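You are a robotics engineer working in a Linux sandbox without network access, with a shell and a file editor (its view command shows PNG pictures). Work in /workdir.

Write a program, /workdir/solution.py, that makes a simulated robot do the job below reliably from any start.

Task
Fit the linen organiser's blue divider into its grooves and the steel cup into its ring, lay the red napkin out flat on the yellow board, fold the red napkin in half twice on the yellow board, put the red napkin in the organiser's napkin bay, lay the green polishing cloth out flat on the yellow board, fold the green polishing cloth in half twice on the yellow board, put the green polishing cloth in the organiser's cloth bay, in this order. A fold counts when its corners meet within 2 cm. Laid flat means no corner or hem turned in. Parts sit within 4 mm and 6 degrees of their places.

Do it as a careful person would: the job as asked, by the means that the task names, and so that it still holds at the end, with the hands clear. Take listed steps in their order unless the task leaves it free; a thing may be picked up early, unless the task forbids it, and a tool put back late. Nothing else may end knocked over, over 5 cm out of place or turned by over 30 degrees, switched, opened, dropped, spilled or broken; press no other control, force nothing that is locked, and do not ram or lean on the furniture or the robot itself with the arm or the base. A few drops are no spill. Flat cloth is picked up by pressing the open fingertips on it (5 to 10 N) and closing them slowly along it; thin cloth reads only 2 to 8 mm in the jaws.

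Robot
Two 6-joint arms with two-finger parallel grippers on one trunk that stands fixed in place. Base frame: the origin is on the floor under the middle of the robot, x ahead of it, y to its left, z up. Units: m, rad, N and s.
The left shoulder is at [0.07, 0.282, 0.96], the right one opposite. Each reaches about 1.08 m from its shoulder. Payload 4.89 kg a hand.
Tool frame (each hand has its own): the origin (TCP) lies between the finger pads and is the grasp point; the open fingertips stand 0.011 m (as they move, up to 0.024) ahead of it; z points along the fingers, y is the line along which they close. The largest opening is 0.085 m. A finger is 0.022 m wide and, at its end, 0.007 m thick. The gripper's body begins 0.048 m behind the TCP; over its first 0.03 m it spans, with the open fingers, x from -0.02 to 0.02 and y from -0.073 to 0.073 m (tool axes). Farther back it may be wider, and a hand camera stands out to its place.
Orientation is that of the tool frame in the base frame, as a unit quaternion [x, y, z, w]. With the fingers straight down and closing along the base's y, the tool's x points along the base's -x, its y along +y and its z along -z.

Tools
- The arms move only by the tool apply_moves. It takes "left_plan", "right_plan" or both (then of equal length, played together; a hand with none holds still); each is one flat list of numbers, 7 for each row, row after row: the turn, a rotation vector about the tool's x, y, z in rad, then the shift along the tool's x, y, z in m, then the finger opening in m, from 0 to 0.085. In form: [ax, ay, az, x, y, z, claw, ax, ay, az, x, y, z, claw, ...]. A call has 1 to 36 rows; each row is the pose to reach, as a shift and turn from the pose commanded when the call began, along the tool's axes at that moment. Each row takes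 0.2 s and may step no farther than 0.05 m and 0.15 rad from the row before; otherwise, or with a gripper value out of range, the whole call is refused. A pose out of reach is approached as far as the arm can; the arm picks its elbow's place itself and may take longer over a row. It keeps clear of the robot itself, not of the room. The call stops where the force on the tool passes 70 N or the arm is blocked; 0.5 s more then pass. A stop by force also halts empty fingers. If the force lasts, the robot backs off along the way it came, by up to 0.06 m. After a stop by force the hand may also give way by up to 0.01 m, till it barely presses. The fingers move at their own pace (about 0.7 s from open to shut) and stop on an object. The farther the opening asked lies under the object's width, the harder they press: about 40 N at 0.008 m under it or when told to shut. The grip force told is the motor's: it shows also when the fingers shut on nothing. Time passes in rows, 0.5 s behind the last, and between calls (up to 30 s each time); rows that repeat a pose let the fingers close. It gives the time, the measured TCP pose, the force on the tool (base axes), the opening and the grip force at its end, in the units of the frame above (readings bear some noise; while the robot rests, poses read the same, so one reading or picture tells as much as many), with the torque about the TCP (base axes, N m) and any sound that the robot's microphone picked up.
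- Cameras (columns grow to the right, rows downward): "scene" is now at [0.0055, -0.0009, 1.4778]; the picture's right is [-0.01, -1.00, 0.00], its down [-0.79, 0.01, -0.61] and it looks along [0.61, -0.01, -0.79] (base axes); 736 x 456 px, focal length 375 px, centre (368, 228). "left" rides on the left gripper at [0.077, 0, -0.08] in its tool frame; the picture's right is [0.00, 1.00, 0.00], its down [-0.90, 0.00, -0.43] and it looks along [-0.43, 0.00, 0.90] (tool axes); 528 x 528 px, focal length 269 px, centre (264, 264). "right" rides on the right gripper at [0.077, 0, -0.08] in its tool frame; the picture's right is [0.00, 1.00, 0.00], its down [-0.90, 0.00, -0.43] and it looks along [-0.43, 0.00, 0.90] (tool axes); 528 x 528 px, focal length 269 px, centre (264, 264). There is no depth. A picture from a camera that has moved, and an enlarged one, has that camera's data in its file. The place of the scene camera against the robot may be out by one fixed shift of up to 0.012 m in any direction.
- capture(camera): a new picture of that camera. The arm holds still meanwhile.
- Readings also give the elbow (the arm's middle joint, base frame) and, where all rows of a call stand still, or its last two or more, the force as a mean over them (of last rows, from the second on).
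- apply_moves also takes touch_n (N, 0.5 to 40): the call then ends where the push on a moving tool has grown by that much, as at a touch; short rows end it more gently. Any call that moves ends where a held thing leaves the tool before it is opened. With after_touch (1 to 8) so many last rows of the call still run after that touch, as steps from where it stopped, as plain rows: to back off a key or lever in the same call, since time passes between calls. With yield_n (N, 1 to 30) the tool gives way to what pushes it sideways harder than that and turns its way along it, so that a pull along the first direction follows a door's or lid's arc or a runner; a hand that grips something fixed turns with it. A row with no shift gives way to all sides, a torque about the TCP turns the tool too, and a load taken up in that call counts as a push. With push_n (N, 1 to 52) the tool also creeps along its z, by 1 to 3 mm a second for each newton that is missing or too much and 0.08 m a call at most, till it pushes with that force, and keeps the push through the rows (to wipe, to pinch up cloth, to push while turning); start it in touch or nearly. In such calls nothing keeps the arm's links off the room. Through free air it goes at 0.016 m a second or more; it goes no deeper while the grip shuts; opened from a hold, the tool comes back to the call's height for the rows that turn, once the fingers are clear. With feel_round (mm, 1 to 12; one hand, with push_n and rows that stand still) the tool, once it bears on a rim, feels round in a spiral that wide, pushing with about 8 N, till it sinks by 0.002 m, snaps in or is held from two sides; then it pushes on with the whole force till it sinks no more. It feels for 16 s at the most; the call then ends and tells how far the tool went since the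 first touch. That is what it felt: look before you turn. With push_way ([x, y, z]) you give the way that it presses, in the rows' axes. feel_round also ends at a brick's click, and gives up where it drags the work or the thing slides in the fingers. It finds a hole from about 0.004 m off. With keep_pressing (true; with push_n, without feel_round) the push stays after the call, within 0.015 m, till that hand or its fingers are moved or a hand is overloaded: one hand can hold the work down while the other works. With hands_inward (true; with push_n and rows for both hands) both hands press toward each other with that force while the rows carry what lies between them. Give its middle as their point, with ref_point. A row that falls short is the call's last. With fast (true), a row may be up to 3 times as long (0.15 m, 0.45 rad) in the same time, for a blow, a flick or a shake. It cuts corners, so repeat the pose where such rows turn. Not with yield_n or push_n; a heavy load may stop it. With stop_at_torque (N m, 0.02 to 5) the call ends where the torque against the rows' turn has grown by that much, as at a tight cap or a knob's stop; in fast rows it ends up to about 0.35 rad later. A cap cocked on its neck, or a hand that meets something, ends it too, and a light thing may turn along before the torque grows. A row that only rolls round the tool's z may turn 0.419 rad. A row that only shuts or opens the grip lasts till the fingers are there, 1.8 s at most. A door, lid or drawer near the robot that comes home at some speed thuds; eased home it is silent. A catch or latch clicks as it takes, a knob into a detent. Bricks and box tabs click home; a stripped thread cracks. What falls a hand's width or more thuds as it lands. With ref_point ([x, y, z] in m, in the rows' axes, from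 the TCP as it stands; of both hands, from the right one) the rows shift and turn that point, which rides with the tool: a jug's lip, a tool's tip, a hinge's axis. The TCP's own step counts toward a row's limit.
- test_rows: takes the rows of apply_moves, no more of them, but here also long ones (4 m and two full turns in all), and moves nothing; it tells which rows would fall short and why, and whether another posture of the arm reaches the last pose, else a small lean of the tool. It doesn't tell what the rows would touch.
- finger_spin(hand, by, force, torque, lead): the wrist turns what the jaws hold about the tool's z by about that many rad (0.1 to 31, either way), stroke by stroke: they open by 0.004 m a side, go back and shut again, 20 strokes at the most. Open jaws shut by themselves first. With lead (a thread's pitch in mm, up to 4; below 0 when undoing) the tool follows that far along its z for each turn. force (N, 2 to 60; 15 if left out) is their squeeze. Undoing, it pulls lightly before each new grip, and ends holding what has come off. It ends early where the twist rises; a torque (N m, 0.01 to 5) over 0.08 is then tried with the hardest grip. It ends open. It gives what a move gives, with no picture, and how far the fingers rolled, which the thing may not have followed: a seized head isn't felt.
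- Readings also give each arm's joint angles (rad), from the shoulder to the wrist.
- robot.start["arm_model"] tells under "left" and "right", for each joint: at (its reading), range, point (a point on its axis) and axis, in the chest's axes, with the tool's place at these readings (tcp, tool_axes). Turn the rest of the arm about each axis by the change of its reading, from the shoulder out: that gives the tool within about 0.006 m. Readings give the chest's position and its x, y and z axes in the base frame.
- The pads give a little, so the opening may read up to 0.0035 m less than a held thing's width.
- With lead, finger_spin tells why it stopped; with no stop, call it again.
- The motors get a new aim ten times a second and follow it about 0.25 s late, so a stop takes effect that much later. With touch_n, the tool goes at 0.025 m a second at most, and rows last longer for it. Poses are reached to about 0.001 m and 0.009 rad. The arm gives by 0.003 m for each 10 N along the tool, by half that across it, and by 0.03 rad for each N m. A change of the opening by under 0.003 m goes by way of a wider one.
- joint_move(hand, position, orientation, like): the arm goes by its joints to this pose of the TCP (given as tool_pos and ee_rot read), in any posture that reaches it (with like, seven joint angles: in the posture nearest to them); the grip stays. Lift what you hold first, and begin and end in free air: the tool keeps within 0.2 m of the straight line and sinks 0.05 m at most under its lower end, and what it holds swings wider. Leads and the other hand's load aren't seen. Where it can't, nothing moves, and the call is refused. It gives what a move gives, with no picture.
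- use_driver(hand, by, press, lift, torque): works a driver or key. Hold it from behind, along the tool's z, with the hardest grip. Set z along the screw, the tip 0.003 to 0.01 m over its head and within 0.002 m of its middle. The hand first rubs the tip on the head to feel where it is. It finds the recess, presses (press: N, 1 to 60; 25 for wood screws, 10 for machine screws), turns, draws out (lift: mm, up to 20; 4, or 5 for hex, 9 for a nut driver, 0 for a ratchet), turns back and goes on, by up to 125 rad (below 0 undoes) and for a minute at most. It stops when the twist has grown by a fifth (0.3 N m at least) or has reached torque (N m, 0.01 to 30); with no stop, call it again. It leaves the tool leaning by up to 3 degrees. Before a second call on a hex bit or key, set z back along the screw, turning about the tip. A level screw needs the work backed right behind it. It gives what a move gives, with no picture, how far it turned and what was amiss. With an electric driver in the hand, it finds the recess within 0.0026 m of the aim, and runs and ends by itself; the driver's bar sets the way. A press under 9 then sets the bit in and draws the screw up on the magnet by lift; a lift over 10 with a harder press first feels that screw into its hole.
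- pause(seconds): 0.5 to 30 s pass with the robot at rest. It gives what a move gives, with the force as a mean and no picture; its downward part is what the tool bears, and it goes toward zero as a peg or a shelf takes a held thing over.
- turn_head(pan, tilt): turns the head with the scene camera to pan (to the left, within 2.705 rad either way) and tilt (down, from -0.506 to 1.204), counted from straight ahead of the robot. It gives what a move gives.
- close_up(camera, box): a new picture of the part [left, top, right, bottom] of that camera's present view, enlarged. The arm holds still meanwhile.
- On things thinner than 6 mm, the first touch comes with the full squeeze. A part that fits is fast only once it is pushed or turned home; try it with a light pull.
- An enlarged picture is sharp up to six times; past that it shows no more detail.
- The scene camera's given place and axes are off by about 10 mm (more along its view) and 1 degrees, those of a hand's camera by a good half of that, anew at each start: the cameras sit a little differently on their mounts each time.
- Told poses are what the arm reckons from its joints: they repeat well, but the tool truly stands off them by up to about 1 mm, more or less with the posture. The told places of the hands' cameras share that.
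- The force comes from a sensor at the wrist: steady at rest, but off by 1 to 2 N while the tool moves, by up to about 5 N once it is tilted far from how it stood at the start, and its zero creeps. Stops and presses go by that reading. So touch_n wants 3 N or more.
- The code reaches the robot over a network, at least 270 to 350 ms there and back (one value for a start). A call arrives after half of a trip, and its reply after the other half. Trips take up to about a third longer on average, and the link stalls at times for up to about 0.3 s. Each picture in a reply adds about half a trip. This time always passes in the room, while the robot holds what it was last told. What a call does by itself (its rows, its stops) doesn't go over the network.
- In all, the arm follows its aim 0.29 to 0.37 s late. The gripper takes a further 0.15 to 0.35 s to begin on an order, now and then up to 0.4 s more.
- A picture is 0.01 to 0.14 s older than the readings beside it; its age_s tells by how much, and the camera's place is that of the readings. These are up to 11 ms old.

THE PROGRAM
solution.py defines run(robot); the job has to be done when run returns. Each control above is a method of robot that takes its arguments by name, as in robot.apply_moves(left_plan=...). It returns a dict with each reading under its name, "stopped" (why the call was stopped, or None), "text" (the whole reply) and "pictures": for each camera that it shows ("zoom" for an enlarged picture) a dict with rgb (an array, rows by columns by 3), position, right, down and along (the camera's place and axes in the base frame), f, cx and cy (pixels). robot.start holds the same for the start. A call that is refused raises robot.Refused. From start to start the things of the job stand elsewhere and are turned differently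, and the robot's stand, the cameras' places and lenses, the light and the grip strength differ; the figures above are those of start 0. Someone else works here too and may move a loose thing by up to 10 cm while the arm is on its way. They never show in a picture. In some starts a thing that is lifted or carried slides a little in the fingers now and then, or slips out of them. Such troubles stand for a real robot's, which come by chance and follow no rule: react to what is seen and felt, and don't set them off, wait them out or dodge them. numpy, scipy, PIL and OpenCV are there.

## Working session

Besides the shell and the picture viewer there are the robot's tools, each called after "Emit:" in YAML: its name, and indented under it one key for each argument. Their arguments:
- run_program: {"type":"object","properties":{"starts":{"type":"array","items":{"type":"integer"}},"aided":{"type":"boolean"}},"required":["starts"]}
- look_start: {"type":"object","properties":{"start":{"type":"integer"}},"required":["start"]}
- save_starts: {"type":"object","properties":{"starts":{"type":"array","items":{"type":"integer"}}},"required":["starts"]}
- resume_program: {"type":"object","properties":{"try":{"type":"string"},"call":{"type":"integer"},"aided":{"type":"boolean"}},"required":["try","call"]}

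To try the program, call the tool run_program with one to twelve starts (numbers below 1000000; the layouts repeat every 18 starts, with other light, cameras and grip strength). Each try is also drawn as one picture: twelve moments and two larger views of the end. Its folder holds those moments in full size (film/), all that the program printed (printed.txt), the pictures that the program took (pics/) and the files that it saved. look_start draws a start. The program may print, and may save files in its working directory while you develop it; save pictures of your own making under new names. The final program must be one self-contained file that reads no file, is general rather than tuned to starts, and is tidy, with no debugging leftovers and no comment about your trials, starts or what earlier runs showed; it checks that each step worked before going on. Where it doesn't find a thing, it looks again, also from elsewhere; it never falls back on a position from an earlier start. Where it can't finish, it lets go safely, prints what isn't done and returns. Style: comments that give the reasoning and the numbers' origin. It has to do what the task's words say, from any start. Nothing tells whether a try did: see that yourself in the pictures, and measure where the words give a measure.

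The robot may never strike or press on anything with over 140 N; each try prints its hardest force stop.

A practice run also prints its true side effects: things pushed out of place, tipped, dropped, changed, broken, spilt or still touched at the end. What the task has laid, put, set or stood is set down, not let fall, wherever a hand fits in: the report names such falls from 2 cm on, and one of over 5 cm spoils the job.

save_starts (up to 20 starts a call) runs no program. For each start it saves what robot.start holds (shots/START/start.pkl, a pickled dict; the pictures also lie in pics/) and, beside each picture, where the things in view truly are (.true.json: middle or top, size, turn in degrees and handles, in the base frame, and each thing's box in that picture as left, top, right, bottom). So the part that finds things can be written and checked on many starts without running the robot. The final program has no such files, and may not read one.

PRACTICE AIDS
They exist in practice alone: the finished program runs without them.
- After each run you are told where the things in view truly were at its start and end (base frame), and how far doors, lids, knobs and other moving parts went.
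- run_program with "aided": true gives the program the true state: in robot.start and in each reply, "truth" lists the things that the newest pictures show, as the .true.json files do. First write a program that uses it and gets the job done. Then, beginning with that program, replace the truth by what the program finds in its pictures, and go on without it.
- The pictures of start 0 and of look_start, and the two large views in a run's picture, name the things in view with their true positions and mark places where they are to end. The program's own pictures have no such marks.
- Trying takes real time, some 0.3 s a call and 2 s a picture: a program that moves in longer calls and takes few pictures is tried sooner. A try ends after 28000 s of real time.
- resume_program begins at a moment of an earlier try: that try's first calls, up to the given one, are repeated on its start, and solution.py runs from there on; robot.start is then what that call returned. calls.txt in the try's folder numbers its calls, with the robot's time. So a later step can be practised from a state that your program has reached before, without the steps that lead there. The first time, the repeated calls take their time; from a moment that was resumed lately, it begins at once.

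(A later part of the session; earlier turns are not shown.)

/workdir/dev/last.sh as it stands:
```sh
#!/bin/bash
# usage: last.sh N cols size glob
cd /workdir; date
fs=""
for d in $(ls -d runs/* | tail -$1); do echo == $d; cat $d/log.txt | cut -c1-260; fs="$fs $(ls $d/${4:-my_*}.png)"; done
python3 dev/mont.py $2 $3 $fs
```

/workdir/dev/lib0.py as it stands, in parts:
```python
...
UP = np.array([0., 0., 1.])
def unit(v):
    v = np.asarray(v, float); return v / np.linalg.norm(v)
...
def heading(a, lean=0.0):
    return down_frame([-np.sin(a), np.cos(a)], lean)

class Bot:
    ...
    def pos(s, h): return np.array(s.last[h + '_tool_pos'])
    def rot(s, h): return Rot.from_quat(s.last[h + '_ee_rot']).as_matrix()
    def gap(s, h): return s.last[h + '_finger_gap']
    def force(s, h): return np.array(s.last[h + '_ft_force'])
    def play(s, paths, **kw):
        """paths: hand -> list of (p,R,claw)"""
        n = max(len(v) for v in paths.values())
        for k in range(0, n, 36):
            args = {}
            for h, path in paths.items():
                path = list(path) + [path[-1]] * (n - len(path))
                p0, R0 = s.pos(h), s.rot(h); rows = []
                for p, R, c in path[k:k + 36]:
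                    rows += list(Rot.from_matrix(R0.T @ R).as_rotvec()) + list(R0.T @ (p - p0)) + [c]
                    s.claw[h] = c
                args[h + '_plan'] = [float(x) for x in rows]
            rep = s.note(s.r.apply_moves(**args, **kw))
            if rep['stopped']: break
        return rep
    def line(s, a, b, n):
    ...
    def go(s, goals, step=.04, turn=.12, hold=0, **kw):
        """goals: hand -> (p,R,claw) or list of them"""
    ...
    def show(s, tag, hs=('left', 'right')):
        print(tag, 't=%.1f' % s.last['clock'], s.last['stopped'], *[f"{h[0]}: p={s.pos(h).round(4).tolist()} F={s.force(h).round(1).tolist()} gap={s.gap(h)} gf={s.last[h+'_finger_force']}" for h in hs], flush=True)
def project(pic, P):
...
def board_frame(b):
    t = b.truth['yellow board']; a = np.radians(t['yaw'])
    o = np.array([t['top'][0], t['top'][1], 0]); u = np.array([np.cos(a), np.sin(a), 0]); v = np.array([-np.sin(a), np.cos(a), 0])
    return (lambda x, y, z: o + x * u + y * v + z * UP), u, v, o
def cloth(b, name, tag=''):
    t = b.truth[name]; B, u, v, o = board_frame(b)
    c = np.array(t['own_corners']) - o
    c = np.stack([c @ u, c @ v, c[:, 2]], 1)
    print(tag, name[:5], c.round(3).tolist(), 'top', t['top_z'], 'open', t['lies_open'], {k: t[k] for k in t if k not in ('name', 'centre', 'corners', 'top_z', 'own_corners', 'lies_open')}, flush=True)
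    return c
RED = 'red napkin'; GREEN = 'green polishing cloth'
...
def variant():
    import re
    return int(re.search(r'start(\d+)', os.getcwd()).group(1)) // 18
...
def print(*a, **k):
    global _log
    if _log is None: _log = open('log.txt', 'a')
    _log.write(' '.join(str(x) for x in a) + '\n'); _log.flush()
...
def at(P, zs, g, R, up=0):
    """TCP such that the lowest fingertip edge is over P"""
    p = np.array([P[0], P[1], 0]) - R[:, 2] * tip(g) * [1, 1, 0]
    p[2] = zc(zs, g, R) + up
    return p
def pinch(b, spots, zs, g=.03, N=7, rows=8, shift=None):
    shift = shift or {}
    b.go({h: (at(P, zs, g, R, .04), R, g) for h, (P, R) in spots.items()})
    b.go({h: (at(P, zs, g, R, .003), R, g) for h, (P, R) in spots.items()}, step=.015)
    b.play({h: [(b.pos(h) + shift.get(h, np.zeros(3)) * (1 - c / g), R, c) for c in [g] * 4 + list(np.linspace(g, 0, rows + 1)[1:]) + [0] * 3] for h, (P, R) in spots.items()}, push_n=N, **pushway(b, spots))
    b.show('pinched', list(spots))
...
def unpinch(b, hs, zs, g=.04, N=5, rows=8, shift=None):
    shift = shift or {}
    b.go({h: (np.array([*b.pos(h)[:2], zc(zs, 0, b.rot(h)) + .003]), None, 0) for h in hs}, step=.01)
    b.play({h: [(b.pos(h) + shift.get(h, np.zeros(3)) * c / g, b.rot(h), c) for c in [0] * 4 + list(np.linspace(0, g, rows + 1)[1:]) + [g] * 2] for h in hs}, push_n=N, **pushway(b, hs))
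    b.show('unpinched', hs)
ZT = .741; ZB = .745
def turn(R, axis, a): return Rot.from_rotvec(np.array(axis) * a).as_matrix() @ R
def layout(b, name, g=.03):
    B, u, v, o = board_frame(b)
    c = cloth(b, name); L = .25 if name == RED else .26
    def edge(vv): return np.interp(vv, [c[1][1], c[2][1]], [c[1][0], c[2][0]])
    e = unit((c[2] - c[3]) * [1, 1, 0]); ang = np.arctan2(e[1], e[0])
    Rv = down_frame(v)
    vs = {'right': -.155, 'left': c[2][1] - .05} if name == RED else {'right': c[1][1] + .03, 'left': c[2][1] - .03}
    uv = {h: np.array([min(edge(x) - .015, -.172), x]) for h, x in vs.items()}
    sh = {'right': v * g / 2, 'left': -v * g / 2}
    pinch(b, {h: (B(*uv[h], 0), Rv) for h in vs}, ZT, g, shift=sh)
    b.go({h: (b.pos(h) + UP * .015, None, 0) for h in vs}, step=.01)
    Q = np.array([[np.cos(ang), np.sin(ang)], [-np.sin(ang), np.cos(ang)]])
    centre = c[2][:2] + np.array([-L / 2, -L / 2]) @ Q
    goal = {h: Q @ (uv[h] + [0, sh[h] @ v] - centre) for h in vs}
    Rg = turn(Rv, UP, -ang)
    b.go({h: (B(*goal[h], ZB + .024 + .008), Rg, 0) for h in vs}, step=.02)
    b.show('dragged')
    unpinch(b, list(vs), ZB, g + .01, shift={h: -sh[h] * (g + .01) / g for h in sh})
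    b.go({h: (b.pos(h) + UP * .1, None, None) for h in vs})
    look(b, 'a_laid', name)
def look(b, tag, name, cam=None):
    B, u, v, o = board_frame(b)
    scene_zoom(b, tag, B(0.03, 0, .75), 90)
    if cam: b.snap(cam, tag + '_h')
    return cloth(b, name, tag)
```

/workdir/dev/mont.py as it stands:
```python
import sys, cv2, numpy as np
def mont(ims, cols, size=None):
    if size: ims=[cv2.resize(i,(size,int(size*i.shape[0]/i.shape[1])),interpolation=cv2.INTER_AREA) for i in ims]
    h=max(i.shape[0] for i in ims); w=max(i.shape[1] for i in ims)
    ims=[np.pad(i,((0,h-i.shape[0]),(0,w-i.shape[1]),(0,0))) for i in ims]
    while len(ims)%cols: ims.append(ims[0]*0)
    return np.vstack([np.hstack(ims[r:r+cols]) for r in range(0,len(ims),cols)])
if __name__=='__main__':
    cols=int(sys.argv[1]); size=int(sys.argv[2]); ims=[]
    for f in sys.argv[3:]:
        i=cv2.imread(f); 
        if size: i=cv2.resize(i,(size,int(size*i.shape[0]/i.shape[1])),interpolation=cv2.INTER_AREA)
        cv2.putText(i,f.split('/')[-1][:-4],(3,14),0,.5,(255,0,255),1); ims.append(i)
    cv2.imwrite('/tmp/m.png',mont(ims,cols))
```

Emit:
run_program:
  starts: [13,31,49]
  aided: true

```text
start 13: the program ran to its end; ended at 83 s after 32 calls; force stops 0; side effects: none; picture: runs/005_start13/film.png
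truly, at the start (base frame, m): divider middle [0.826, 0.169, 0.773], turned -39.0 degrees; straw cup middle [0.732, 0.253, 0.775], turned 137.0 degrees; red napkin middle [0.433, 0.167, 0.739], its own corners [[0.251, 0.179, 0.734], [0.425, 0.002, 0.71], [0.605, 0.154, 0.746], [0.443, 0.341, 0.738]], 100% lying open; yellow board top [0.686, 0.025, 0.744], turned -45.0 degrees; organiser's napkin bay top [0.834, -0.194, 0.745], turned -45.0 degrees; green polishing cloth middle [0.593, 0.34, 0.739], its own corners [[0.408, 0.34, 0.721], [0.581, 0.156, 0.742], [0.774, 0.335, 0.741], [0.595, 0.504, 0.705]], 100% lying open; organiser's cloth bay top [0.957, -0.071, 0.745], turned -45.0 degrees; measure leaflet middle [0.92, 0.565, 0.873], turned 45.0 degrees; divider rest middle [0.826, 0.169, 0.75], turned -39.0 degrees; linen organiser middle [0.875, -0.111, 0.757], turned -45.0 degrees; valve spring middle [0.969, 0.205, 0.763], turned 135.0 degrees; plunger middle [1.025, 0.262, 0.777], turned 135.0 degrees
truly, at the end (base frame, m): divider middle [0.826, 0.169, 0.773], turned -39.0 degrees; straw cup middle [0.732, 0.253, 0.775], turned 137.0 degrees; red napkin middle [0.585, 0.072, 0.754], its own corners [[0.595, 0.035, 0.745], [0.602, 0.038, 0.745], [0.677, 0.081, 0.745], [0.658, 0.083, 0.745]], 28% lying open; yellow board top [0.686, 0.025, 0.744], turned -45.0 degrees; organiser's napkin bay top [0.834, -0.194, 0.745], turned -45.0 degrees; green polishing cloth middle [0.594, 0.34, 0.739], its own corners [[0.413, 0.334, 0.711], [0.582, 0.156, 0.741], [0.774, 0.335, 0.741], [0.595, 0.505, 0.706]], 100% lying open; measure leaflet middle [0.92, 0.565, 0.873], turned 45.0 degrees; divider rest middle [0.826, 0.169, 0.75], turned -39.0 degrees; valve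 spring middle [0.969, 0.205, 0.763], turned 135.0 degrees; plunger middle [1.025, 0.262, 0.777], turned 135.0 degrees; linen organiser middle [0.875, -0.111, 0.757], turned -45.0 degrees; drying board middle [1.029, 0.202, 0.756], turned 45.0 degrees; chamber seal middle [1.029, 0.145, 0.761], turned 135.0 degrees; chamber seal middle [1.085, 0.202, 0.761], turned 135.0 degrees

start 31: the program ran to its end; ended at 96 s after 32 calls; force stops 0; side effects: none; picture: runs/005_start31/film.png
truly, at the start (base frame, m): divider middle [0.826, 0.169, 0.773], turned -39.0 degrees; straw cup middle [0.732, 0.253, 0.775], turned 137.0 degrees; red napkin middle [0.433, 0.167, 0.739], its own corners [[0.251, 0.179, 0.734], [0.425, 0.002, 0.71], [0.605, 0.154, 0.746], [0.443, 0.341, 0.738]], 100% lying open; yellow board top [0.686, 0.025, 0.744], turned -45.0 degrees; organiser's napkin bay top [0.834, -0.194, 0.745], turned -45.0 degrees; green polishing cloth middle [0.593, 0.34, 0.739], its own corners [[0.408, 0.34, 0.721], [0.581, 0.156, 0.742], [0.774, 0.335, 0.741], [0.595, 0.504, 0.705]], 100% lying open; organiser's cloth bay top [0.957, -0.071, 0.745], turned -45.0 degrees; measure leaflet middle [0.92, 0.565, 0.873], turned 45.0 degrees
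truly, at the end (base frame, m): divider middle [0.826, 0.169, 0.773], turned -39.0 degrees; straw cup middle [0.732, 0.253, 0.775], turned 137.0 degrees; red napkin middle [0.57, 0.065, 0.754], its own corners [[0.566, 0.049, 0.745], [0.589, 0.038, 0.746], [0.658, 0.077, 0.747], [0.653, 0.08, 0.745]], 28% lying open; yellow board top [0.686, 0.025, 0.744], turned -45.0 degrees; organiser's napkin bay top [0.834, -0.194, 0.745], turned -45.0 degrees; green polishing cloth middle [0.594, 0.34, 0.739], its own corners [[0.414, 0.333, 0.711], [0.581, 0.156, 0.741], [0.774, 0.335, 0.741], [0.595, 0.505, 0.706]], 100% lying open; organiser's cloth bay top [0.957, -0.071, 0.745], turned -45.0 degrees; measure leaflet middle [0.92, 0.565, 0.873], turned 45.0 degrees; divider rest middle [0.826, 0.169, 0.75], turned -39.0 degrees; plunger middle [1.025, 0.262, 0.777], turned 135.0 degrees; drying board middle [1.029, 0.202, 0.756], turned 45.0 degrees; linen organiser middle [0.875, -0.111, 0.757], turned -45.0 degrees; chamber seal middle [1.029, 0.145, 0.761], turned 135.0 degrees; chamber seal middle [1.085, 0.202, 0.761], turned 135.0 degrees

start 49: the program ran to its end; ended at 73 s after 32 calls; force stops 0; side effects: none; picture: runs/005_start49/film.png
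truly, at the start (base frame, m): divider middle [0.826, 0.169, 0.773], turned -39.0 degrees; straw cup middle [0.732, 0.253, 0.775], turned 137.0 degrees; red napkin middle [0.433, 0.167, 0.739], its own corners [[0.251, 0.179, 0.734], [0.425, 0.002, 0.71], [0.605, 0.154, 0.746], [0.443, 0.341, 0.738]], 100% lying open; yellow board top [0.686, 0.025, 0.744], turned -45.0 degrees; organiser's napkin bay top [0.834, -0.194, 0.745], turned -45.0 degrees; green polishing cloth middle [0.593, 0.34, 0.739], its own corners [[0.408, 0.34, 0.721], [0.581, 0.156, 0.742], [0.774, 0.335, 0.741], [0.595, 0.504, 0.705]], 100% lying open; organiser's cloth bay top [0.957, -0.071, 0.745], turned -45.0 degrees; divider rest middle [0.826, 0.169, 0.75], turned -39.0 degrees; linen organiser middle [0.875, -0.111, 0.757], turned -45.0 degrees; measure leaflet middle [0.92, 0.565, 0.873], turned 45.0 degrees; valve spring middle [0.969, 0.205, 0.763], turned 135.0 degrees
truly, at the end (base frame, m): divider middle [0.826, 0.169, 0.773], turned -39.0 degrees; straw cup middle [0.732, 0.253, 0.775], turned 137.0 degrees; red napkin middle [0.588, 0.068, 0.753], its own corners [[0.597, 0.048, 0.745], [0.655, 0.054, 0.745], [0.665, 0.046, 0.745], [0.672, 0.093, 0.745]], 30% lying open; yellow board top [0.686, 0.025, 0.744], turned -45.0 degrees; organiser's napkin bay top [0.834, -0.194, 0.745], turned -45.0 degrees; green polishing cloth middle [0.594, 0.34, 0.739], its own corners [[0.414, 0.333, 0.711], [0.581, 0.156, 0.741], [0.774, 0.335, 0.741], [0.595, 0.504, 0.706]], 100% lying open; organiser's cloth bay top [0.957, -0.071, 0.745], turned -45.0 degrees; measure leaflet middle [0.92, 0.565, 0.873], turned 45.0 degrees; divider rest middle [0.826, 0.169, 0.75], turned -39.0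 degrees; valve spring middle [0.969, 0.205, 0.763], turned 135.0 degrees; plunger middle [1.025, 0.262, 0.777], turned 135.0 degrees; linen organiser middle [0.875, -0.111, 0.757], turned -45.0 degrees; drying board middle [1.029, 0.202, 0.756], turned 45.0 degrees; chamber seal middle [1.029, 0.145, 0.761], turned 135.0 degrees; chamber seal middle [1.085, 0.202, 0.761], turned 135.0 degrees
```

```bash
/workdir/dev/last.sh 3 6 330 'my_?_*[^h]' | cut -c1-200; cd /workdir; python3 dev/mont.py 5 400 $(for d in $(ls -d runs/* | tail -3); do ls $d/my_[a-i]_*.png | grep -v 'fold1_h'; done)
```

```text
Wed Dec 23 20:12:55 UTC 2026
== runs/005_start13
 red n [[-0.416, -0.199, 0.734], [-0.168, -0.201, 0.71], [-0.148, 0.034, 0.746], [-0.395, 0.052, 0.738]] top 0.746 open 1.0 {}
pinched t=8.5 None r: p=[0.4579, 0.0502, 0.7655] F=[-12.4, -15.1, 7.4] gap=0.0031 gf=5.0 l: p=[0.5465, 0.1283, 0.7656] F=[11.3, 14.8, 6.4] gap=0.0025 gf=3.7
dragged t=13.2 None l: p=[0.7169, 0.0439, 0.7778] F=[28.8, 14.2, -7.8] gap=0.002 gf=2.8 r: p=[0.6359, -0.0426, 0.7767] F=[-28.8, -14.3, 6.9] gap=0.0036 gf=5.5
unpinched t=18.2 None r: p=[0.6308, -0.0537, 0.768] F=[0.3, 0.2, 5.7] gap=0.0409 gf=0.9 l: p=[0.724, 0.0504, 0.7684] F=[0.0, -0.1, 5.0] gap=0.04 gf=0.7
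a_laid red n [[-0.201, -0.174, 0.741], [0.045, -0.141, 0.745], [0.028, 0.087, 0.746], [-0.215, 0.078, 0.741]] top 0.754 open 1.0 {}
 red n [[-0.201, -0.174, 0.741], [0.045, -0.141, 0.745], [0.028, 0.087, 0.746], [-0.215, 0.078, 0.741]] top 0.754 open 1.0 {}
pinched t=35.7 None r: p=[0.5299, -0.0188, 0.7692] F=[-0.2, 1.3, 8.2] gap=0.002 gf=9.2 l: p=[0.6683, 0.1378, 0.7693] F=[-1.7, 0.4, 8.0] gap=0.002 gf=8.6
b_pinch red n [[-0.187, -0.173, 0.741], [0.029, -0.148, 0.745], [0.011, 0.095, 0.748], [-0.201, 0.079, 0.741]] top 0.759 open 0.91 {}
up t=39.6 None l: p=[0.7063, 0.1052, 0.8901] F=[-0.7, -0.8, 0.2] gap=0.002 gf=8.6 r: p=[0.5669, -0.0525, 0.8905] F=[0.3, 0.6, -0.4] gap=0.002 gf=9.3
c_up red n [[-0.028, -0.161, 0.756], [-0.027, -0.148, 0.758], [-0.028, 0.092, 0.764], [-0.031, 0.091, 0.764]] top 0.88 open 0.12 {}
down t=44.1 None l: p=[0.626, 0.1743, 0.7749] F=[0.3, -0.9, 0.5] gap=0.002 gf=8.7 r: p=[0.489, 0.018, 0.7738] F=[0.0, -0.4, 0.1] gap=0.0025 gf=9.4
d_down red n [[-0.028, -0.156, 0.745], [-0.026, -0.145, 0.746], [-0.049, 0.091, 0.748], [-0.068, 0.093, 0.745]] top 0.766 open 0.49 {}
e_fold1 red n [[-0.028, -0.158, 0.745], [-0.026, -0.146, 0.746], [-0.042, 0.087, 0.747], [-0.068, 0.092, 0.745]] top 0.772 open 0.5 {}
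pinched t=69.1 None r: p=[0.5884, 0.0738, 0.7694] F=[-1.5, -1.7, 7.8] gap=0.0031 gf=6.6
f_pinch red n [[-0.037, -0.141, 0.745], [-0.035, -0.125, 0.746], [-0.046, 0.071, 0.747], [-0.068, 0.076, 0.745]] top 0.775 open 0.42 {}
up t=73.1 None l: p=[0.7574, 0.3789, 0.9995] F=[-0.1, 0.0, 0.1] gap=0.0851 gf=0.1 r: p=[0.6212, 0.1104, 0.8806] F=[0.0, 0.2, -0.8] gap=0.0031 gf=6.2
g_up red n [[-0.069, -0.023, 0.745], [-0.066, -0.018, 0.755], [-0.046, 0.032, 0.753], [-0.065, 0.021, 0.746]] top 0.881 open 0.13 {}
h_down red n [[-0.071, -0.064, 0.744], [-0.069, -0.056, 0.745], [-0.047, 0.028, 0.745], [-0.062, 0.015, 0.745]] top 0.781 open 0.27 {}
i_fold2 red n [[-0.071, -0.057, 0.745], [-0.069, -0.05, 0.745], [-0.046, 0.033, 0.745], [-0.061, 0.021, 0.745]] top 0.781 open 0.28 {}
== runs/005_start31
 red n [[-0.416, -0.199, 0.734], [-0.168, -0.201, 0.71], [-0.148, 0.034, 0.746], [-0.395, 0.052, 0.738]] top 0.746 open 1.0 {}
pinched t=8.7 None r: p=[0.4584, 0.051, 0.7662] F=[-10.4, -11.8, 7.1] gap=0.0028 gf=6.7 l: p=[0.5461, 0.1283, 0.7654] F=[10.8, 14.5, 7.9] gap=0.0017 gf=18.9
dragged t=13.5 None l: p=[0.7116, 0.0455, 0.7774] F=[25.2, 15.1, -7.5] gap=0.0017 gf=18.0 r: p=[0.63, -0.0388, 0.7777] F=[-26.0, -14.3, 7.3] gap=0.0028 gf=6.9
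unpinched t=18.6 None r: p=[0.622, -0.0505, 0.7685] F=[-0.1, 0.7, 4.0] gap=0.04 gf=1.1 l: p=[0.7196, 0.0524, 0.7683] F=[-0.8, -1.5, 6.2] gap=0.0403 gf=1.1
a_laid red n [[-0.212, -0.173, 0.741], [0.027, -0.134, 0.745], [0.025, 0.082, 0.745], [-0.217, 0.078, 0.741]] top 0.755 open 1.0 {}
 red n [[-0.212, -0.173, 0.741], [0.027, -0.134, 0.745], [0.025, 0.082, 0.745], [-0.217, 0.078, 0.741]] top 0.755 open 1.0 {}
pinched t=46.6 None r: p=[0.5233, -0.0068, 0.7692] F=[-0.6, -1.3, 7.3] gap=0.002 gf=41.9 l: p=[0.6646, 0.1384, 0.7692] F=[0.6, 0.7, 6.1] gap=0.002 gf=16.0
b_pinch red n [[-0.198, -0.171, 0.741], [0.013, -0.15, 0.753], [0.009, 0.084, 0.745], [-0.198, 0.081, 0.741]] top 0.76 open 0.87 {}
up t=50.6 None l: p=[0.6995, 0.1047, 0.8809] F=[-0.2, -0.1, -0.4] gap=0.002 gf=15.8 r: p=[0.5584, -0.0422, 0.882] F=[-0.2, -0.4, 0.3] gap=0.002 gf=42.0
c_up red n [[-0.045, -0.17, 0.748], [-0.038, -0.151, 0.751], [-0.045, 0.08, 0.751], [-0.047, 0.082, 0.748]] top 0.872 open 0.1 {}
down t=55.0 None l: p=[0.6259, 0.1757, 0.7736] F=[0.1, -0.5, 0.5] gap=0.002 gf=16.1 r: p=[0.4838, 0.0313, 0.7733] F=[0.2, -0.2, 1.1] gap=0.002 gf=41.5
d_down red n [[-0.045, -0.17, 0.741], [-0.04, -0.155, 0.749], [-0.045, 0.08, 0.747], [-0.046, 0.081, 0.745]] top 0.765 open 0.49 {}
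e_fold1 red n [[-0.045, -0.17, 0.741], [-0.04, -0.155, 0.749], [-0.044, 0.079, 0.747], [-0.045, 0.081, 0.745]] top 0.761 open 0.53 {}
pinched t=82.1 None r: p=[0.5817, 0.0707, 0.7697] F=[1.0, -1.2, 8.7] gap=0.0064 gf=10.6
f_pinch red n [[-0.065, -0.15, 0.745], [-0.06, -0.135, 0.749], [-0.045, 0.049, 0.747], [-0.046, 0.05, 0.745]] top 0.783 open 0.38 {}
up t=86.0 None l: p=[0.7565, 0.3795, 0.9995] F=[-0.5, -0.6, -0.1] gap=0.0848 gf=0.2 r: p=[0.6164, 0.1066, 0.8709] F=[0.7, -0.4, -0.5] gap=0.0028 gf=41.6
g_up red n [[-0.107, -0.042, 0.745], [-0.08, -0.023, 0.751], [-0.06, 0.016, 0.751], [-0.062, 0.016, 0.749]] top 0.882 open 0.13 {}
h_down red n [[-0.103, -0.069, 0.744], [-0.076, -0.059, 0.744], [-0.055, 0.008, 0.746], [-0.061, 0.007, 0.745]] top 0.788 open 0.24 {}
i_fold2 red n [[-0.102, -0.068, 0.745], [-0.078, -0.059, 0.746], [-0.057, 0.017, 0.747], [-0.062, 0.016, 0.745]] top 0.783 open 0.28 {}
== runs/005_start49
 red n [[-0.416, -0.199, 0.734], [-0.168, -0.201, 0.71], [-0.148, 0.034, 0.746], [-0.395, 0.052, 0.738]] top 0.746 open 1.0 {}
pinched t=8.2 None r: p=[0.458, 0.0514, 0.7659] F=[-10.0, -11.5, 6.9] gap=0.0031 gf=5.5 l: p=[0.546, 0.1289, 0.7651] F=[10.1, 13.8, 6.1] gap=0.0021 gf=6.6
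dragged t=12.8 None l: p=[0.7171, 0.0441, 0.7769] F=[28.3, 13.1, -7.6] gap=0.0021 gf=5.9 r: p=[0.6366, -0.0421, 0.7766] F=[-28.2, -13.3, 7.3] gap=0.0031 gf=5.5
unpinched t=17.6 None r: p=[0.631, -0.0542, 0.7679] F=[0.7, 0.8, 3.9] gap=0.0408 gf=1.4 l: p=[0.7242, 0.0508, 0.7677] F=[-0.5, -0.8, 5.4] gap=0.04 gf=1.1
a_laid red n [[-0.206, -0.168, 0.741], [0.04, -0.143, 0.747], [0.028, 0.088, 0.746], [-0.214, 0.083, 0.741]] top 0.753 open 0.99 {}
 red n [[-0.206, -0.168, 0.741], [0.04, -0.143, 0.747], [0.028, 0.088, 0.746], [-0.214, 0.083, 0.741]] top 0.753 open 0.99 {}
pinched t=32.0 None r: p=[0.5284, -0.0149, 0.7691] F=[1.4, -1.2, 8.5] gap=0.0021 gf=23.2 l: p=[0.6713, 0.14, 0.7687] F=[-1.7, 0.1, 8.7] gap=0.0021 gf=22.9
b_pinch red n [[-0.19, -0.168, 0.741], [0.021, -0.147, 0.747], [0.01, 0.092, 0.746], [-0.198, 0.085, 0.741]] top 0.763 open 0.88 {}
up t=35.8 None l: p=[0.7074, 0.1063, 0.8848] F=[-0.1, -0.2, 0.1] gap=0.0021 gf=23.1 r: p=[0.5644, -0.0489, 0.8851] F=[0.8, -0.6, -0.8] gap=0.0021 gf=22.8
c_up red n [[-0.04, -0.163, 0.751], [-0.033, -0.146, 0.753], [-0.031, 0.088, 0.758], [-0.035, 0.09, 0.753]] top 0.876 open 0.11 {}
down t=40.3 None l: p=[0.6309, 0.1772, 0.7742] F=[-0.2, -0.4, 0.3] gap=0.0021 gf=23.0 r: p=[0.4878, 0.0226, 0.7744] F=[0.3, -0.3, 0.7] gap=0.0021 gf=23.2
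d_down red n [[-0.037, -0.165, 0.741], [-0.032, -0.149, 0.745], [-0.044, 0.086, 0.747], [-0.042, 0.087, 0.745]] top 0.766 open 0.49 {}
e_fold1 red n [[-0.036, -0.165, 0.742], [-0.032, -0.148, 0.745], [-0.044, 0.086, 0.747], [-0.042, 0.087, 0.745]] top 0.761 open 0.52 {}
pinched t=59.6 None r: p=[0.5896, 0.0708, 0.7694] F=[0.5, 1.0, 7.1] gap=0.0099 gf=22.1
f_pinch red n [[-0.037, -0.128, 0.745], [-0.033, -0.112, 0.745], [-0.035, 0.046, 0.746], [-0.034, 0.049, 0.745]] top 0.779 open 0.36 {}
up t=63.1 None l: p=[0.7556, 0.3791, 1.0007] F=[-0.5, -0.5, -0.2] gap=0.0853 gf=0.1 r: p=[0.6224, 0.1077, 0.862] F=[0.1, -0.5, -0.6] gap=0.0099 gf=20.7
g_up red n [[-0.078, -0.041, 0.745], [-0.043, -0.005, 0.758], [-0.045, 0.03, 0.76], [-0.051, 0.023, 0.745]] top 0.868 open 0.15 {}
h_down red n [[-0.078, -0.049, 0.744], [-0.043, -0.002, 0.745], [-0.03, -0.003, 0.745], [-0.059, 0.035, 0.745]] top 0.782 open 0.26 {}
i_fold2 red n [[-0.079, -0.047, 0.745], [-0.042, -0.001, 0.745], [-0.03, -0.0, 0.745], [-0.058, 0.038, 0.745]] top 0.772 open 0.3 {}
```

View /tmp/m.png

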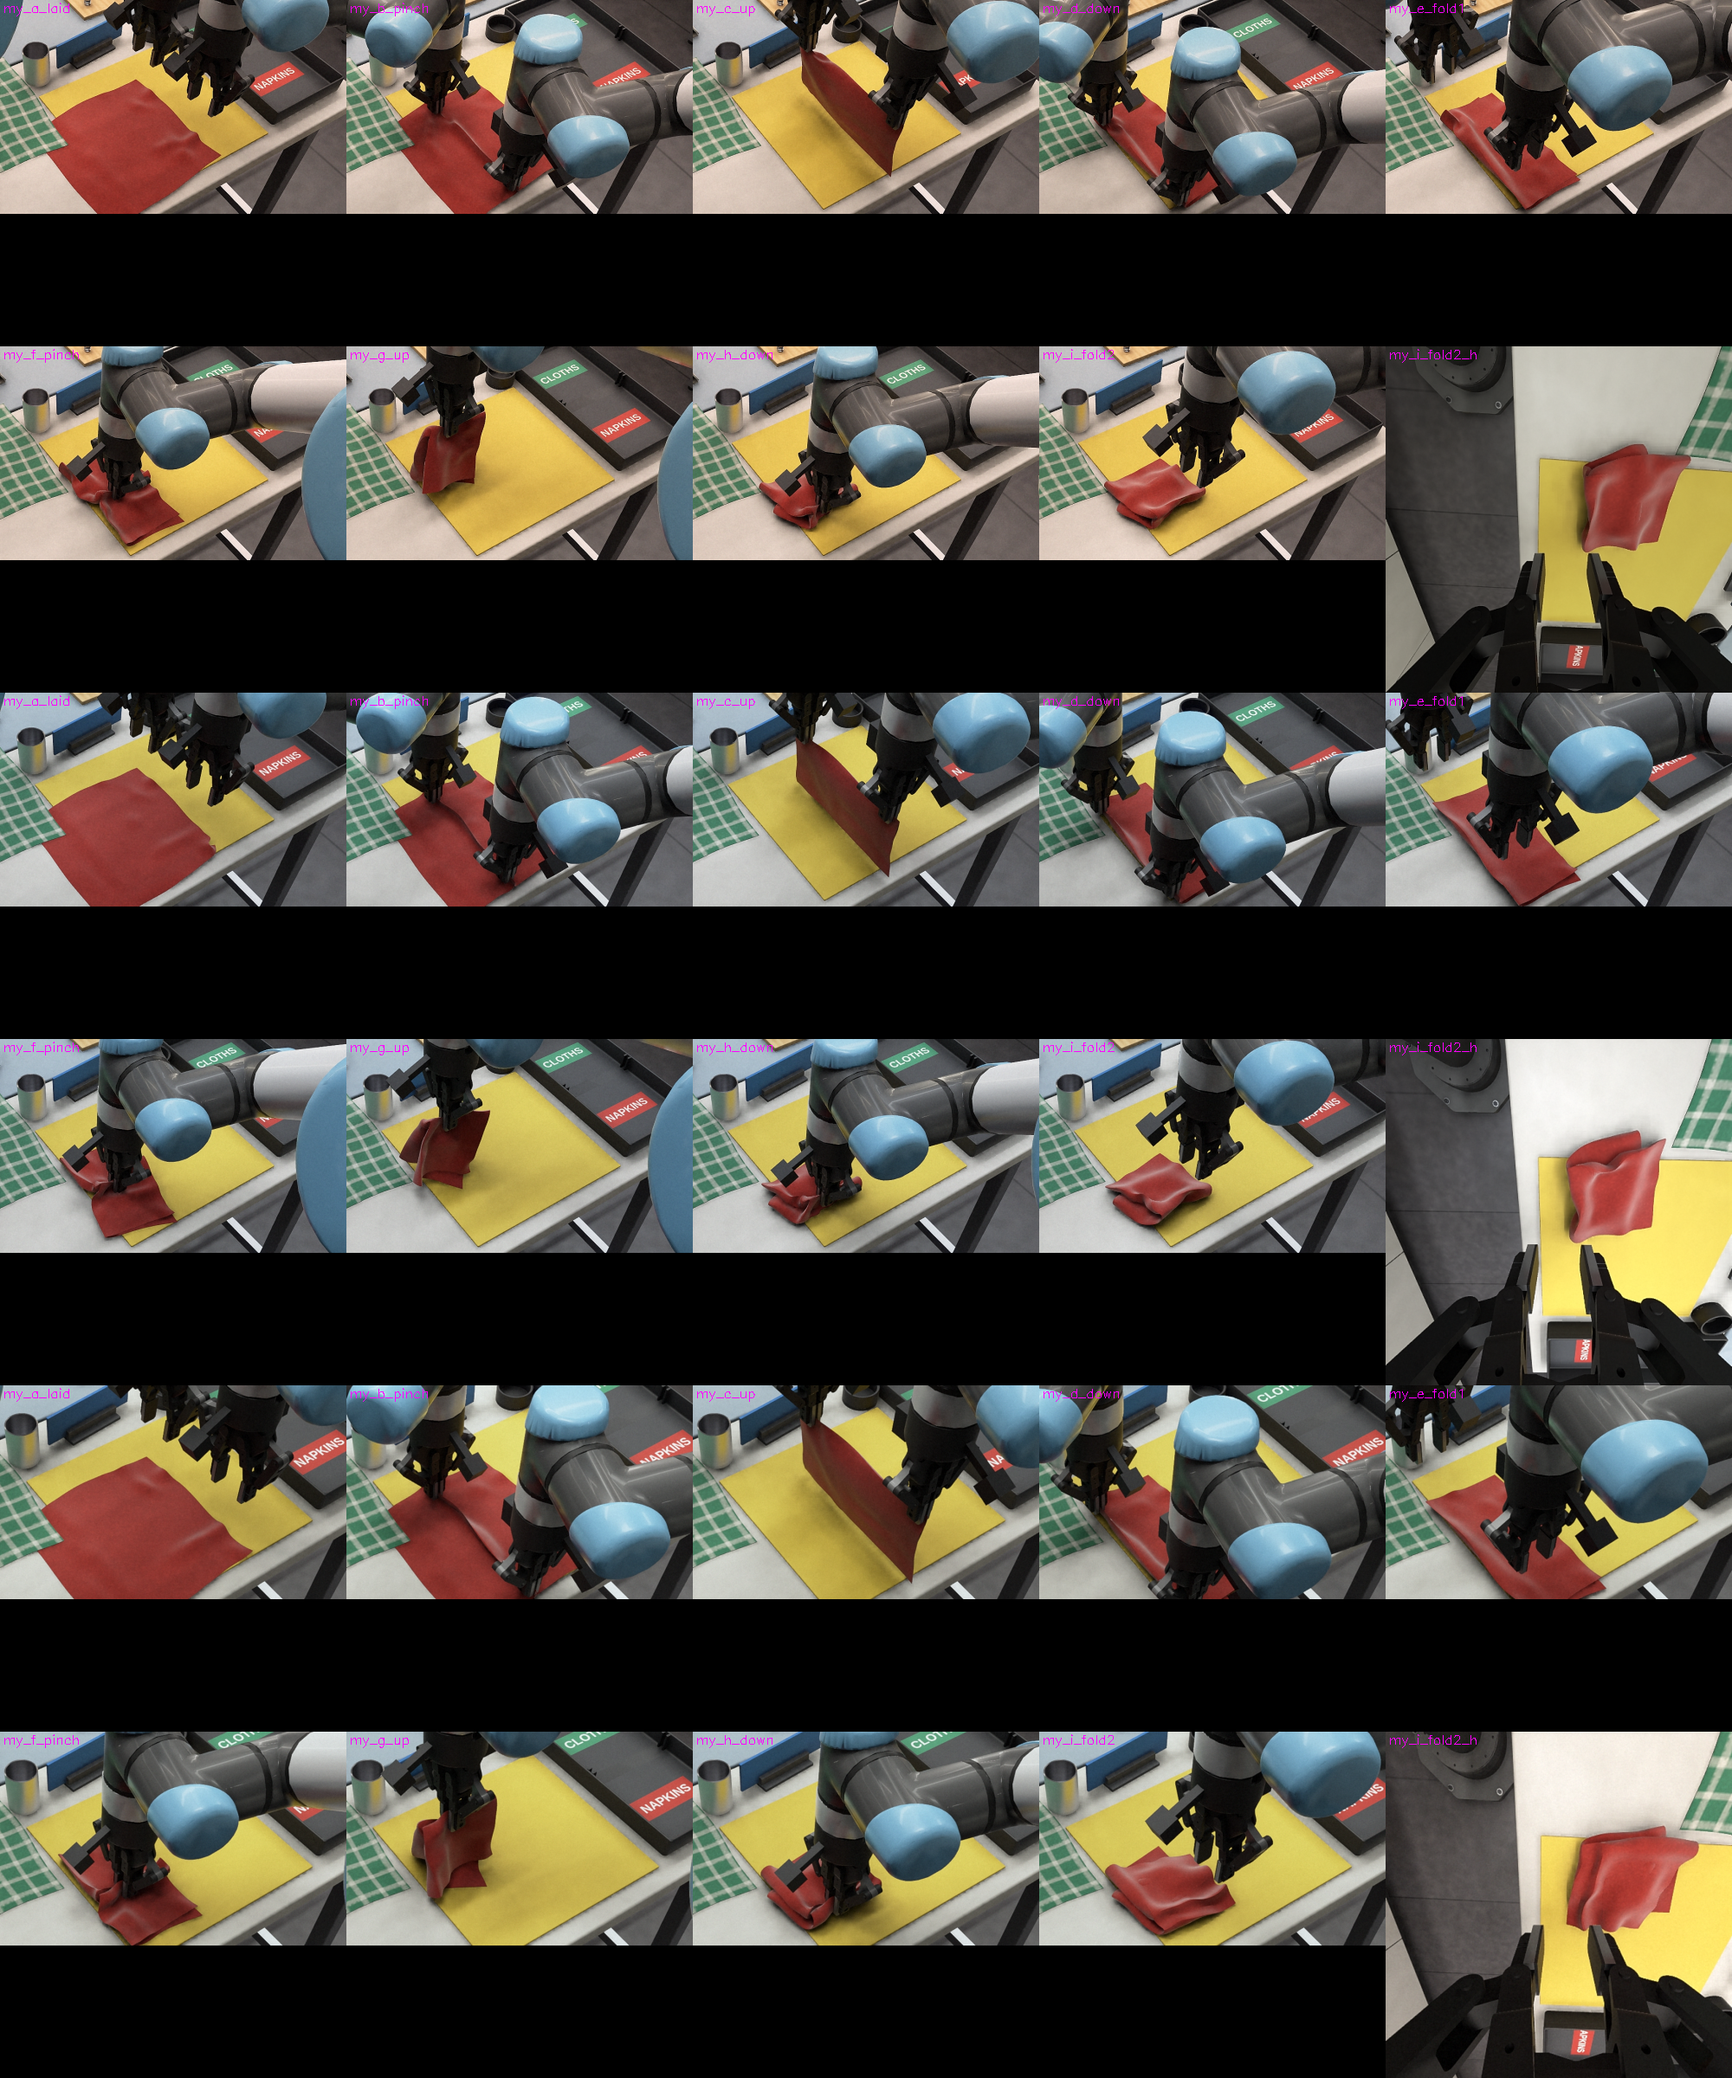

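```bash
cd /workdir/dev
python3 - <<'EOF'
s=open('lib0.py').read()
i=s.index('def layout(b'); j=s.index('def look(b')
s=s[:i]+'''def head(d, lean=0.0): return heading(np.arctan2(d[1], d[0]), lean)
def layout(b, name, g=.03, mode=0):
    B, u, v, o = board_frame(b)
    c = cloth(b, name); L = .25 if name == RED else .26
    gc = cloth(b, GREEN)
    def edge(vv): return np.interp(vv, [c[1][1], c[2][1]], [c[1][0], c[2][0]])
    e = unit((c[2] - c[3]) * [1, 1, 0]); ang = np.arctan2(e[1], e[0])
    if name == RED: vs = {'right': -.165, 'left': min(c[2][1] - .02, gc[1][1] - .025)}
    else: vs = {'right': c[1][1] + .02, 'left': c[2][1] - .02}
    lean = .2 if vs['left'] - vs['right'] < .17 else 0
    if mode == 0:
        Rs = {'right': head(v, lean), 'left': head(-v, lean)}; back = .179; inn = .026
    else:
        Rs = {'right': head(unit(v + u), lean), 'left': head(unit(-v + u), lean)}; back = .18; inn = .026
    uv = {h: np.array([min(edge(x) - inn, -back), x]) for h, x in vs.items()}
    b.go({h: (B(uv[h][0], uv[h][1] + (.08 if h == 'left' else -.08), .9), Rs[h], g) for h in vs}, turn=.14)
    pinch(b, {h: (B(*uv[h], 0), Rs[h]) for h in vs}, ZT, g)
    look(b, 'a0_pinch', name)
    b.go({h: (b.pos(h) + UP * .025, None, 0) for h in vs}, step=.01)
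    Q = np.array([[np.cos(ang), np.sin(ang)], [-np.sin(ang), np.cos(ang)]])
    centre = c[2][:2] + np.array([-L / 2, -L / 2]) @ Q
    goal = {h: Q @ (uv[h] - centre) for h in vs}
    Rg = {h: turn(Rs[h], UP, -ang) for h in vs}
    mid = {h: uv[h] + (goal[h] - uv[h]) * [.55, 1.2] for h in vs}
    b.go({h: [(at(B(*mid[h], 0), ZB, 0, Rg[h], .03), Rg[h], 0), (at(B(*goal[h], 0), ZB, 0, Rg[h], .012), Rg[h], 0)] for h in vs}, step=.02)
    b.show('dragged')
    unpinch(b, list(vs), ZB, g + .01, shift={h: u * (g + .01) / 2 for h in vs})
    b.go({h: (b.pos(h) + UP * .1, None, None) for h in vs})
    look(b, 'a1_laid', name)
def fold(b, name, PR, PL, n, half, g, lean, zs, tag, end, roll=.6, N=7):
    """pinch at PR, PL; lay down travelling along -n so that the hands end at signed distance `end` along n from the pinch line"""
    w = unit(PL - PR); hs = ('right', 'left')
    Rs = {'right': head(w, lean), 'left': head(-w, lean)}; Ps = {'right': PR, 'left': PL}
    b.go({h: (at(Ps[h] + w * (.06 if h == 'left' else -.06), zs, g, Rs[h], .1), Rs[h], g) for h in hs}, turn=.14)
    pinch(b, {h: (Ps[h], Rs[h]) for h in hs}, zs, g, N=N)
    look(b, tag + '0_pinch', name)
    H = half - g / 2
    tp = {h: b.pos(h) + b.rot(h)[:, 2] * .024 for h in hs}
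    axis = np.cross(-UP, n)
    def pose(h, x, z, r):
        R = turn(Rs[h], axis, r); return (tp[h] + n * x + UP * z - R[:, 2] * .024, R, 0)
    b.go({h: [pose(h, 0, H + .015, 0), pose(h, end + .19, H + .015, 0)] for h in hs}, step=.02, hold=2)
    b.show('up'); look(b, tag + '1_up', name)
    path = [(.17, H - .004, 0), (.13, H - .012, .2), (.06, H * .5, .6), (0, .012, 1)]
    b.go({h: [pose(h, end + x, z, r * roll) for x, z, r in path] for h in hs}, step=.012)
    b.show('down'); look(b, tag + '2_down', name)
    def off(h, x, z): p, R, _ = pose(h, end + x, .012 + z, roll); return (p, R, .025)
    b.go({h: [off(h, 0, 0)] * 4 + [off(h, -.035, .015), off(h, -.05, .1)] for h in hs}, step=.012)
    return look(b, tag + '3_free', name)
'''+s[j:]
s=s.replace("    return cloth(b, name, tag)\n","""    c = cloth(b, name, tag)
    if tag[0] > 'a':
        d = lambda i, j: round(1000 * np.linalg.norm(c[i] - c[j]))
        print('      gaps 01 23 | 03 12 | 02 13:', d(0, 1), d(2, 3), '|', d(0, 3), d(1, 2), '|', d(0, 2), d(1, 3))
    return c
""")
s=s.replace("print(tag, name[:5], c.round(3).tolist(), 'top', t['top_z'], 'open', t['lies_open'], {k: t[k] for k in t if k not in ('name', 'centre', 'corners', 'top_z', 'own_corners', 'lies_open')}, flush=True)",
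"print(tag, name[:3], *['%d,%d,%d' % tuple((x * 1000 - [0, 0, 745]).round()) for x in c], 'top', round(t['top_z'] * 1000 - 745), 'open', t['lies_open'])")
s=s.replace("""print(tag, 't=%.1f' % s.last['clock'], s.last['stopped'], *[f"{h[0]}: p={s.pos(h).round(4).tolist()} F={s.force(h).round(1).tolist()} gap={s.gap(h)} gf={s.last[h+'_finger_force']}" for h in hs], flush=True)""",
"""print(tag, 't=%.0f' % s.last['clock'], s.last['stopped'] or '', *[f"{h[0]}: z={s.pos(h)[2]:.4f} F={s.force(h).round().astype(int).tolist()} gap={s.gap(h)*1000:.1f} gf={s.last[h+'_finger_force']:.0f}" for h in hs])""")
s=s.replace("""            if rep['stopped']: break""","""            if rep['stopped']:
                print('STOP', rep['stopped'][:150]); break""")
open('lib0.py','w').write(s)
EOF
cat > e5.py <<'EOF'
def run(robot):
    b = Bot(robot); V = variant()
    B, u, v, o = board_frame(b)
    layout(b, RED, mode=V % 2)
    c = cloth(b, RED)
    mR = (c[0] + c[1]) / 2; mL = (c[2] + c[3]) / 2; d = unit((mL - mR) * [1, 1, 0])
    PR = B(*(mR + d * .015)[:2], 0); PL = B(*(mL - d * .015)[:2], 0); w = unit(PL - PR); n = np.cross(w, UP)
    c = fold(b, RED, PR, PL, n, .125, .03, 0, ZB, 'b', -.06 - (mR + mL)[0] / 2)
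    m = c.mean(0); P = B(m[0], m[1], 0)
    c = fold(b, RED, P - n * .015, P - n * .105, w, .125, .035, .25, ZB + .001, 'c', -.06 - m[1])
    b.go({'left': (B(-0.2, 0.25, 1.0), head(u), .085), 'right': (B(0.04, 0, .88), head(u), .085)}, turn=.14)
    look(b, 'd_end', RED, 'right')
EOF
cat > last.sh <<'EOF'
#!/bin/bash
# usage: last.sh N cols size glob [grep]
cd /workdir; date
fs=""
for d in $(ls -d runs/* | tail -$1); do echo == $d; cat $d/log.txt | grep -E "${5:-.}" | cut -c1-220; tail -5 $d/printed.txt; fs="$fs $(ls $d/${4:-my_*}.png)"; done
python3 dev/mont.py $2 $3 $fs
EOF
python3 - <<'EOF'
s=open('mont.py').read()
s=s.replace("        cv2.putText","        if size and i.shape[0]==i.shape[1] and len(set(cv2.imread(g).shape for g in sys.argv[3:]))>1: i=cv2.resize(i,(int(size*.62),)*2,interpolation=cv2.INTER_AREA)\n        cv2.putText")
open('mont.py','w').write(s)
EOF
cat lib0.py e5.py > ../solution.py
```

```text
(no output)
```

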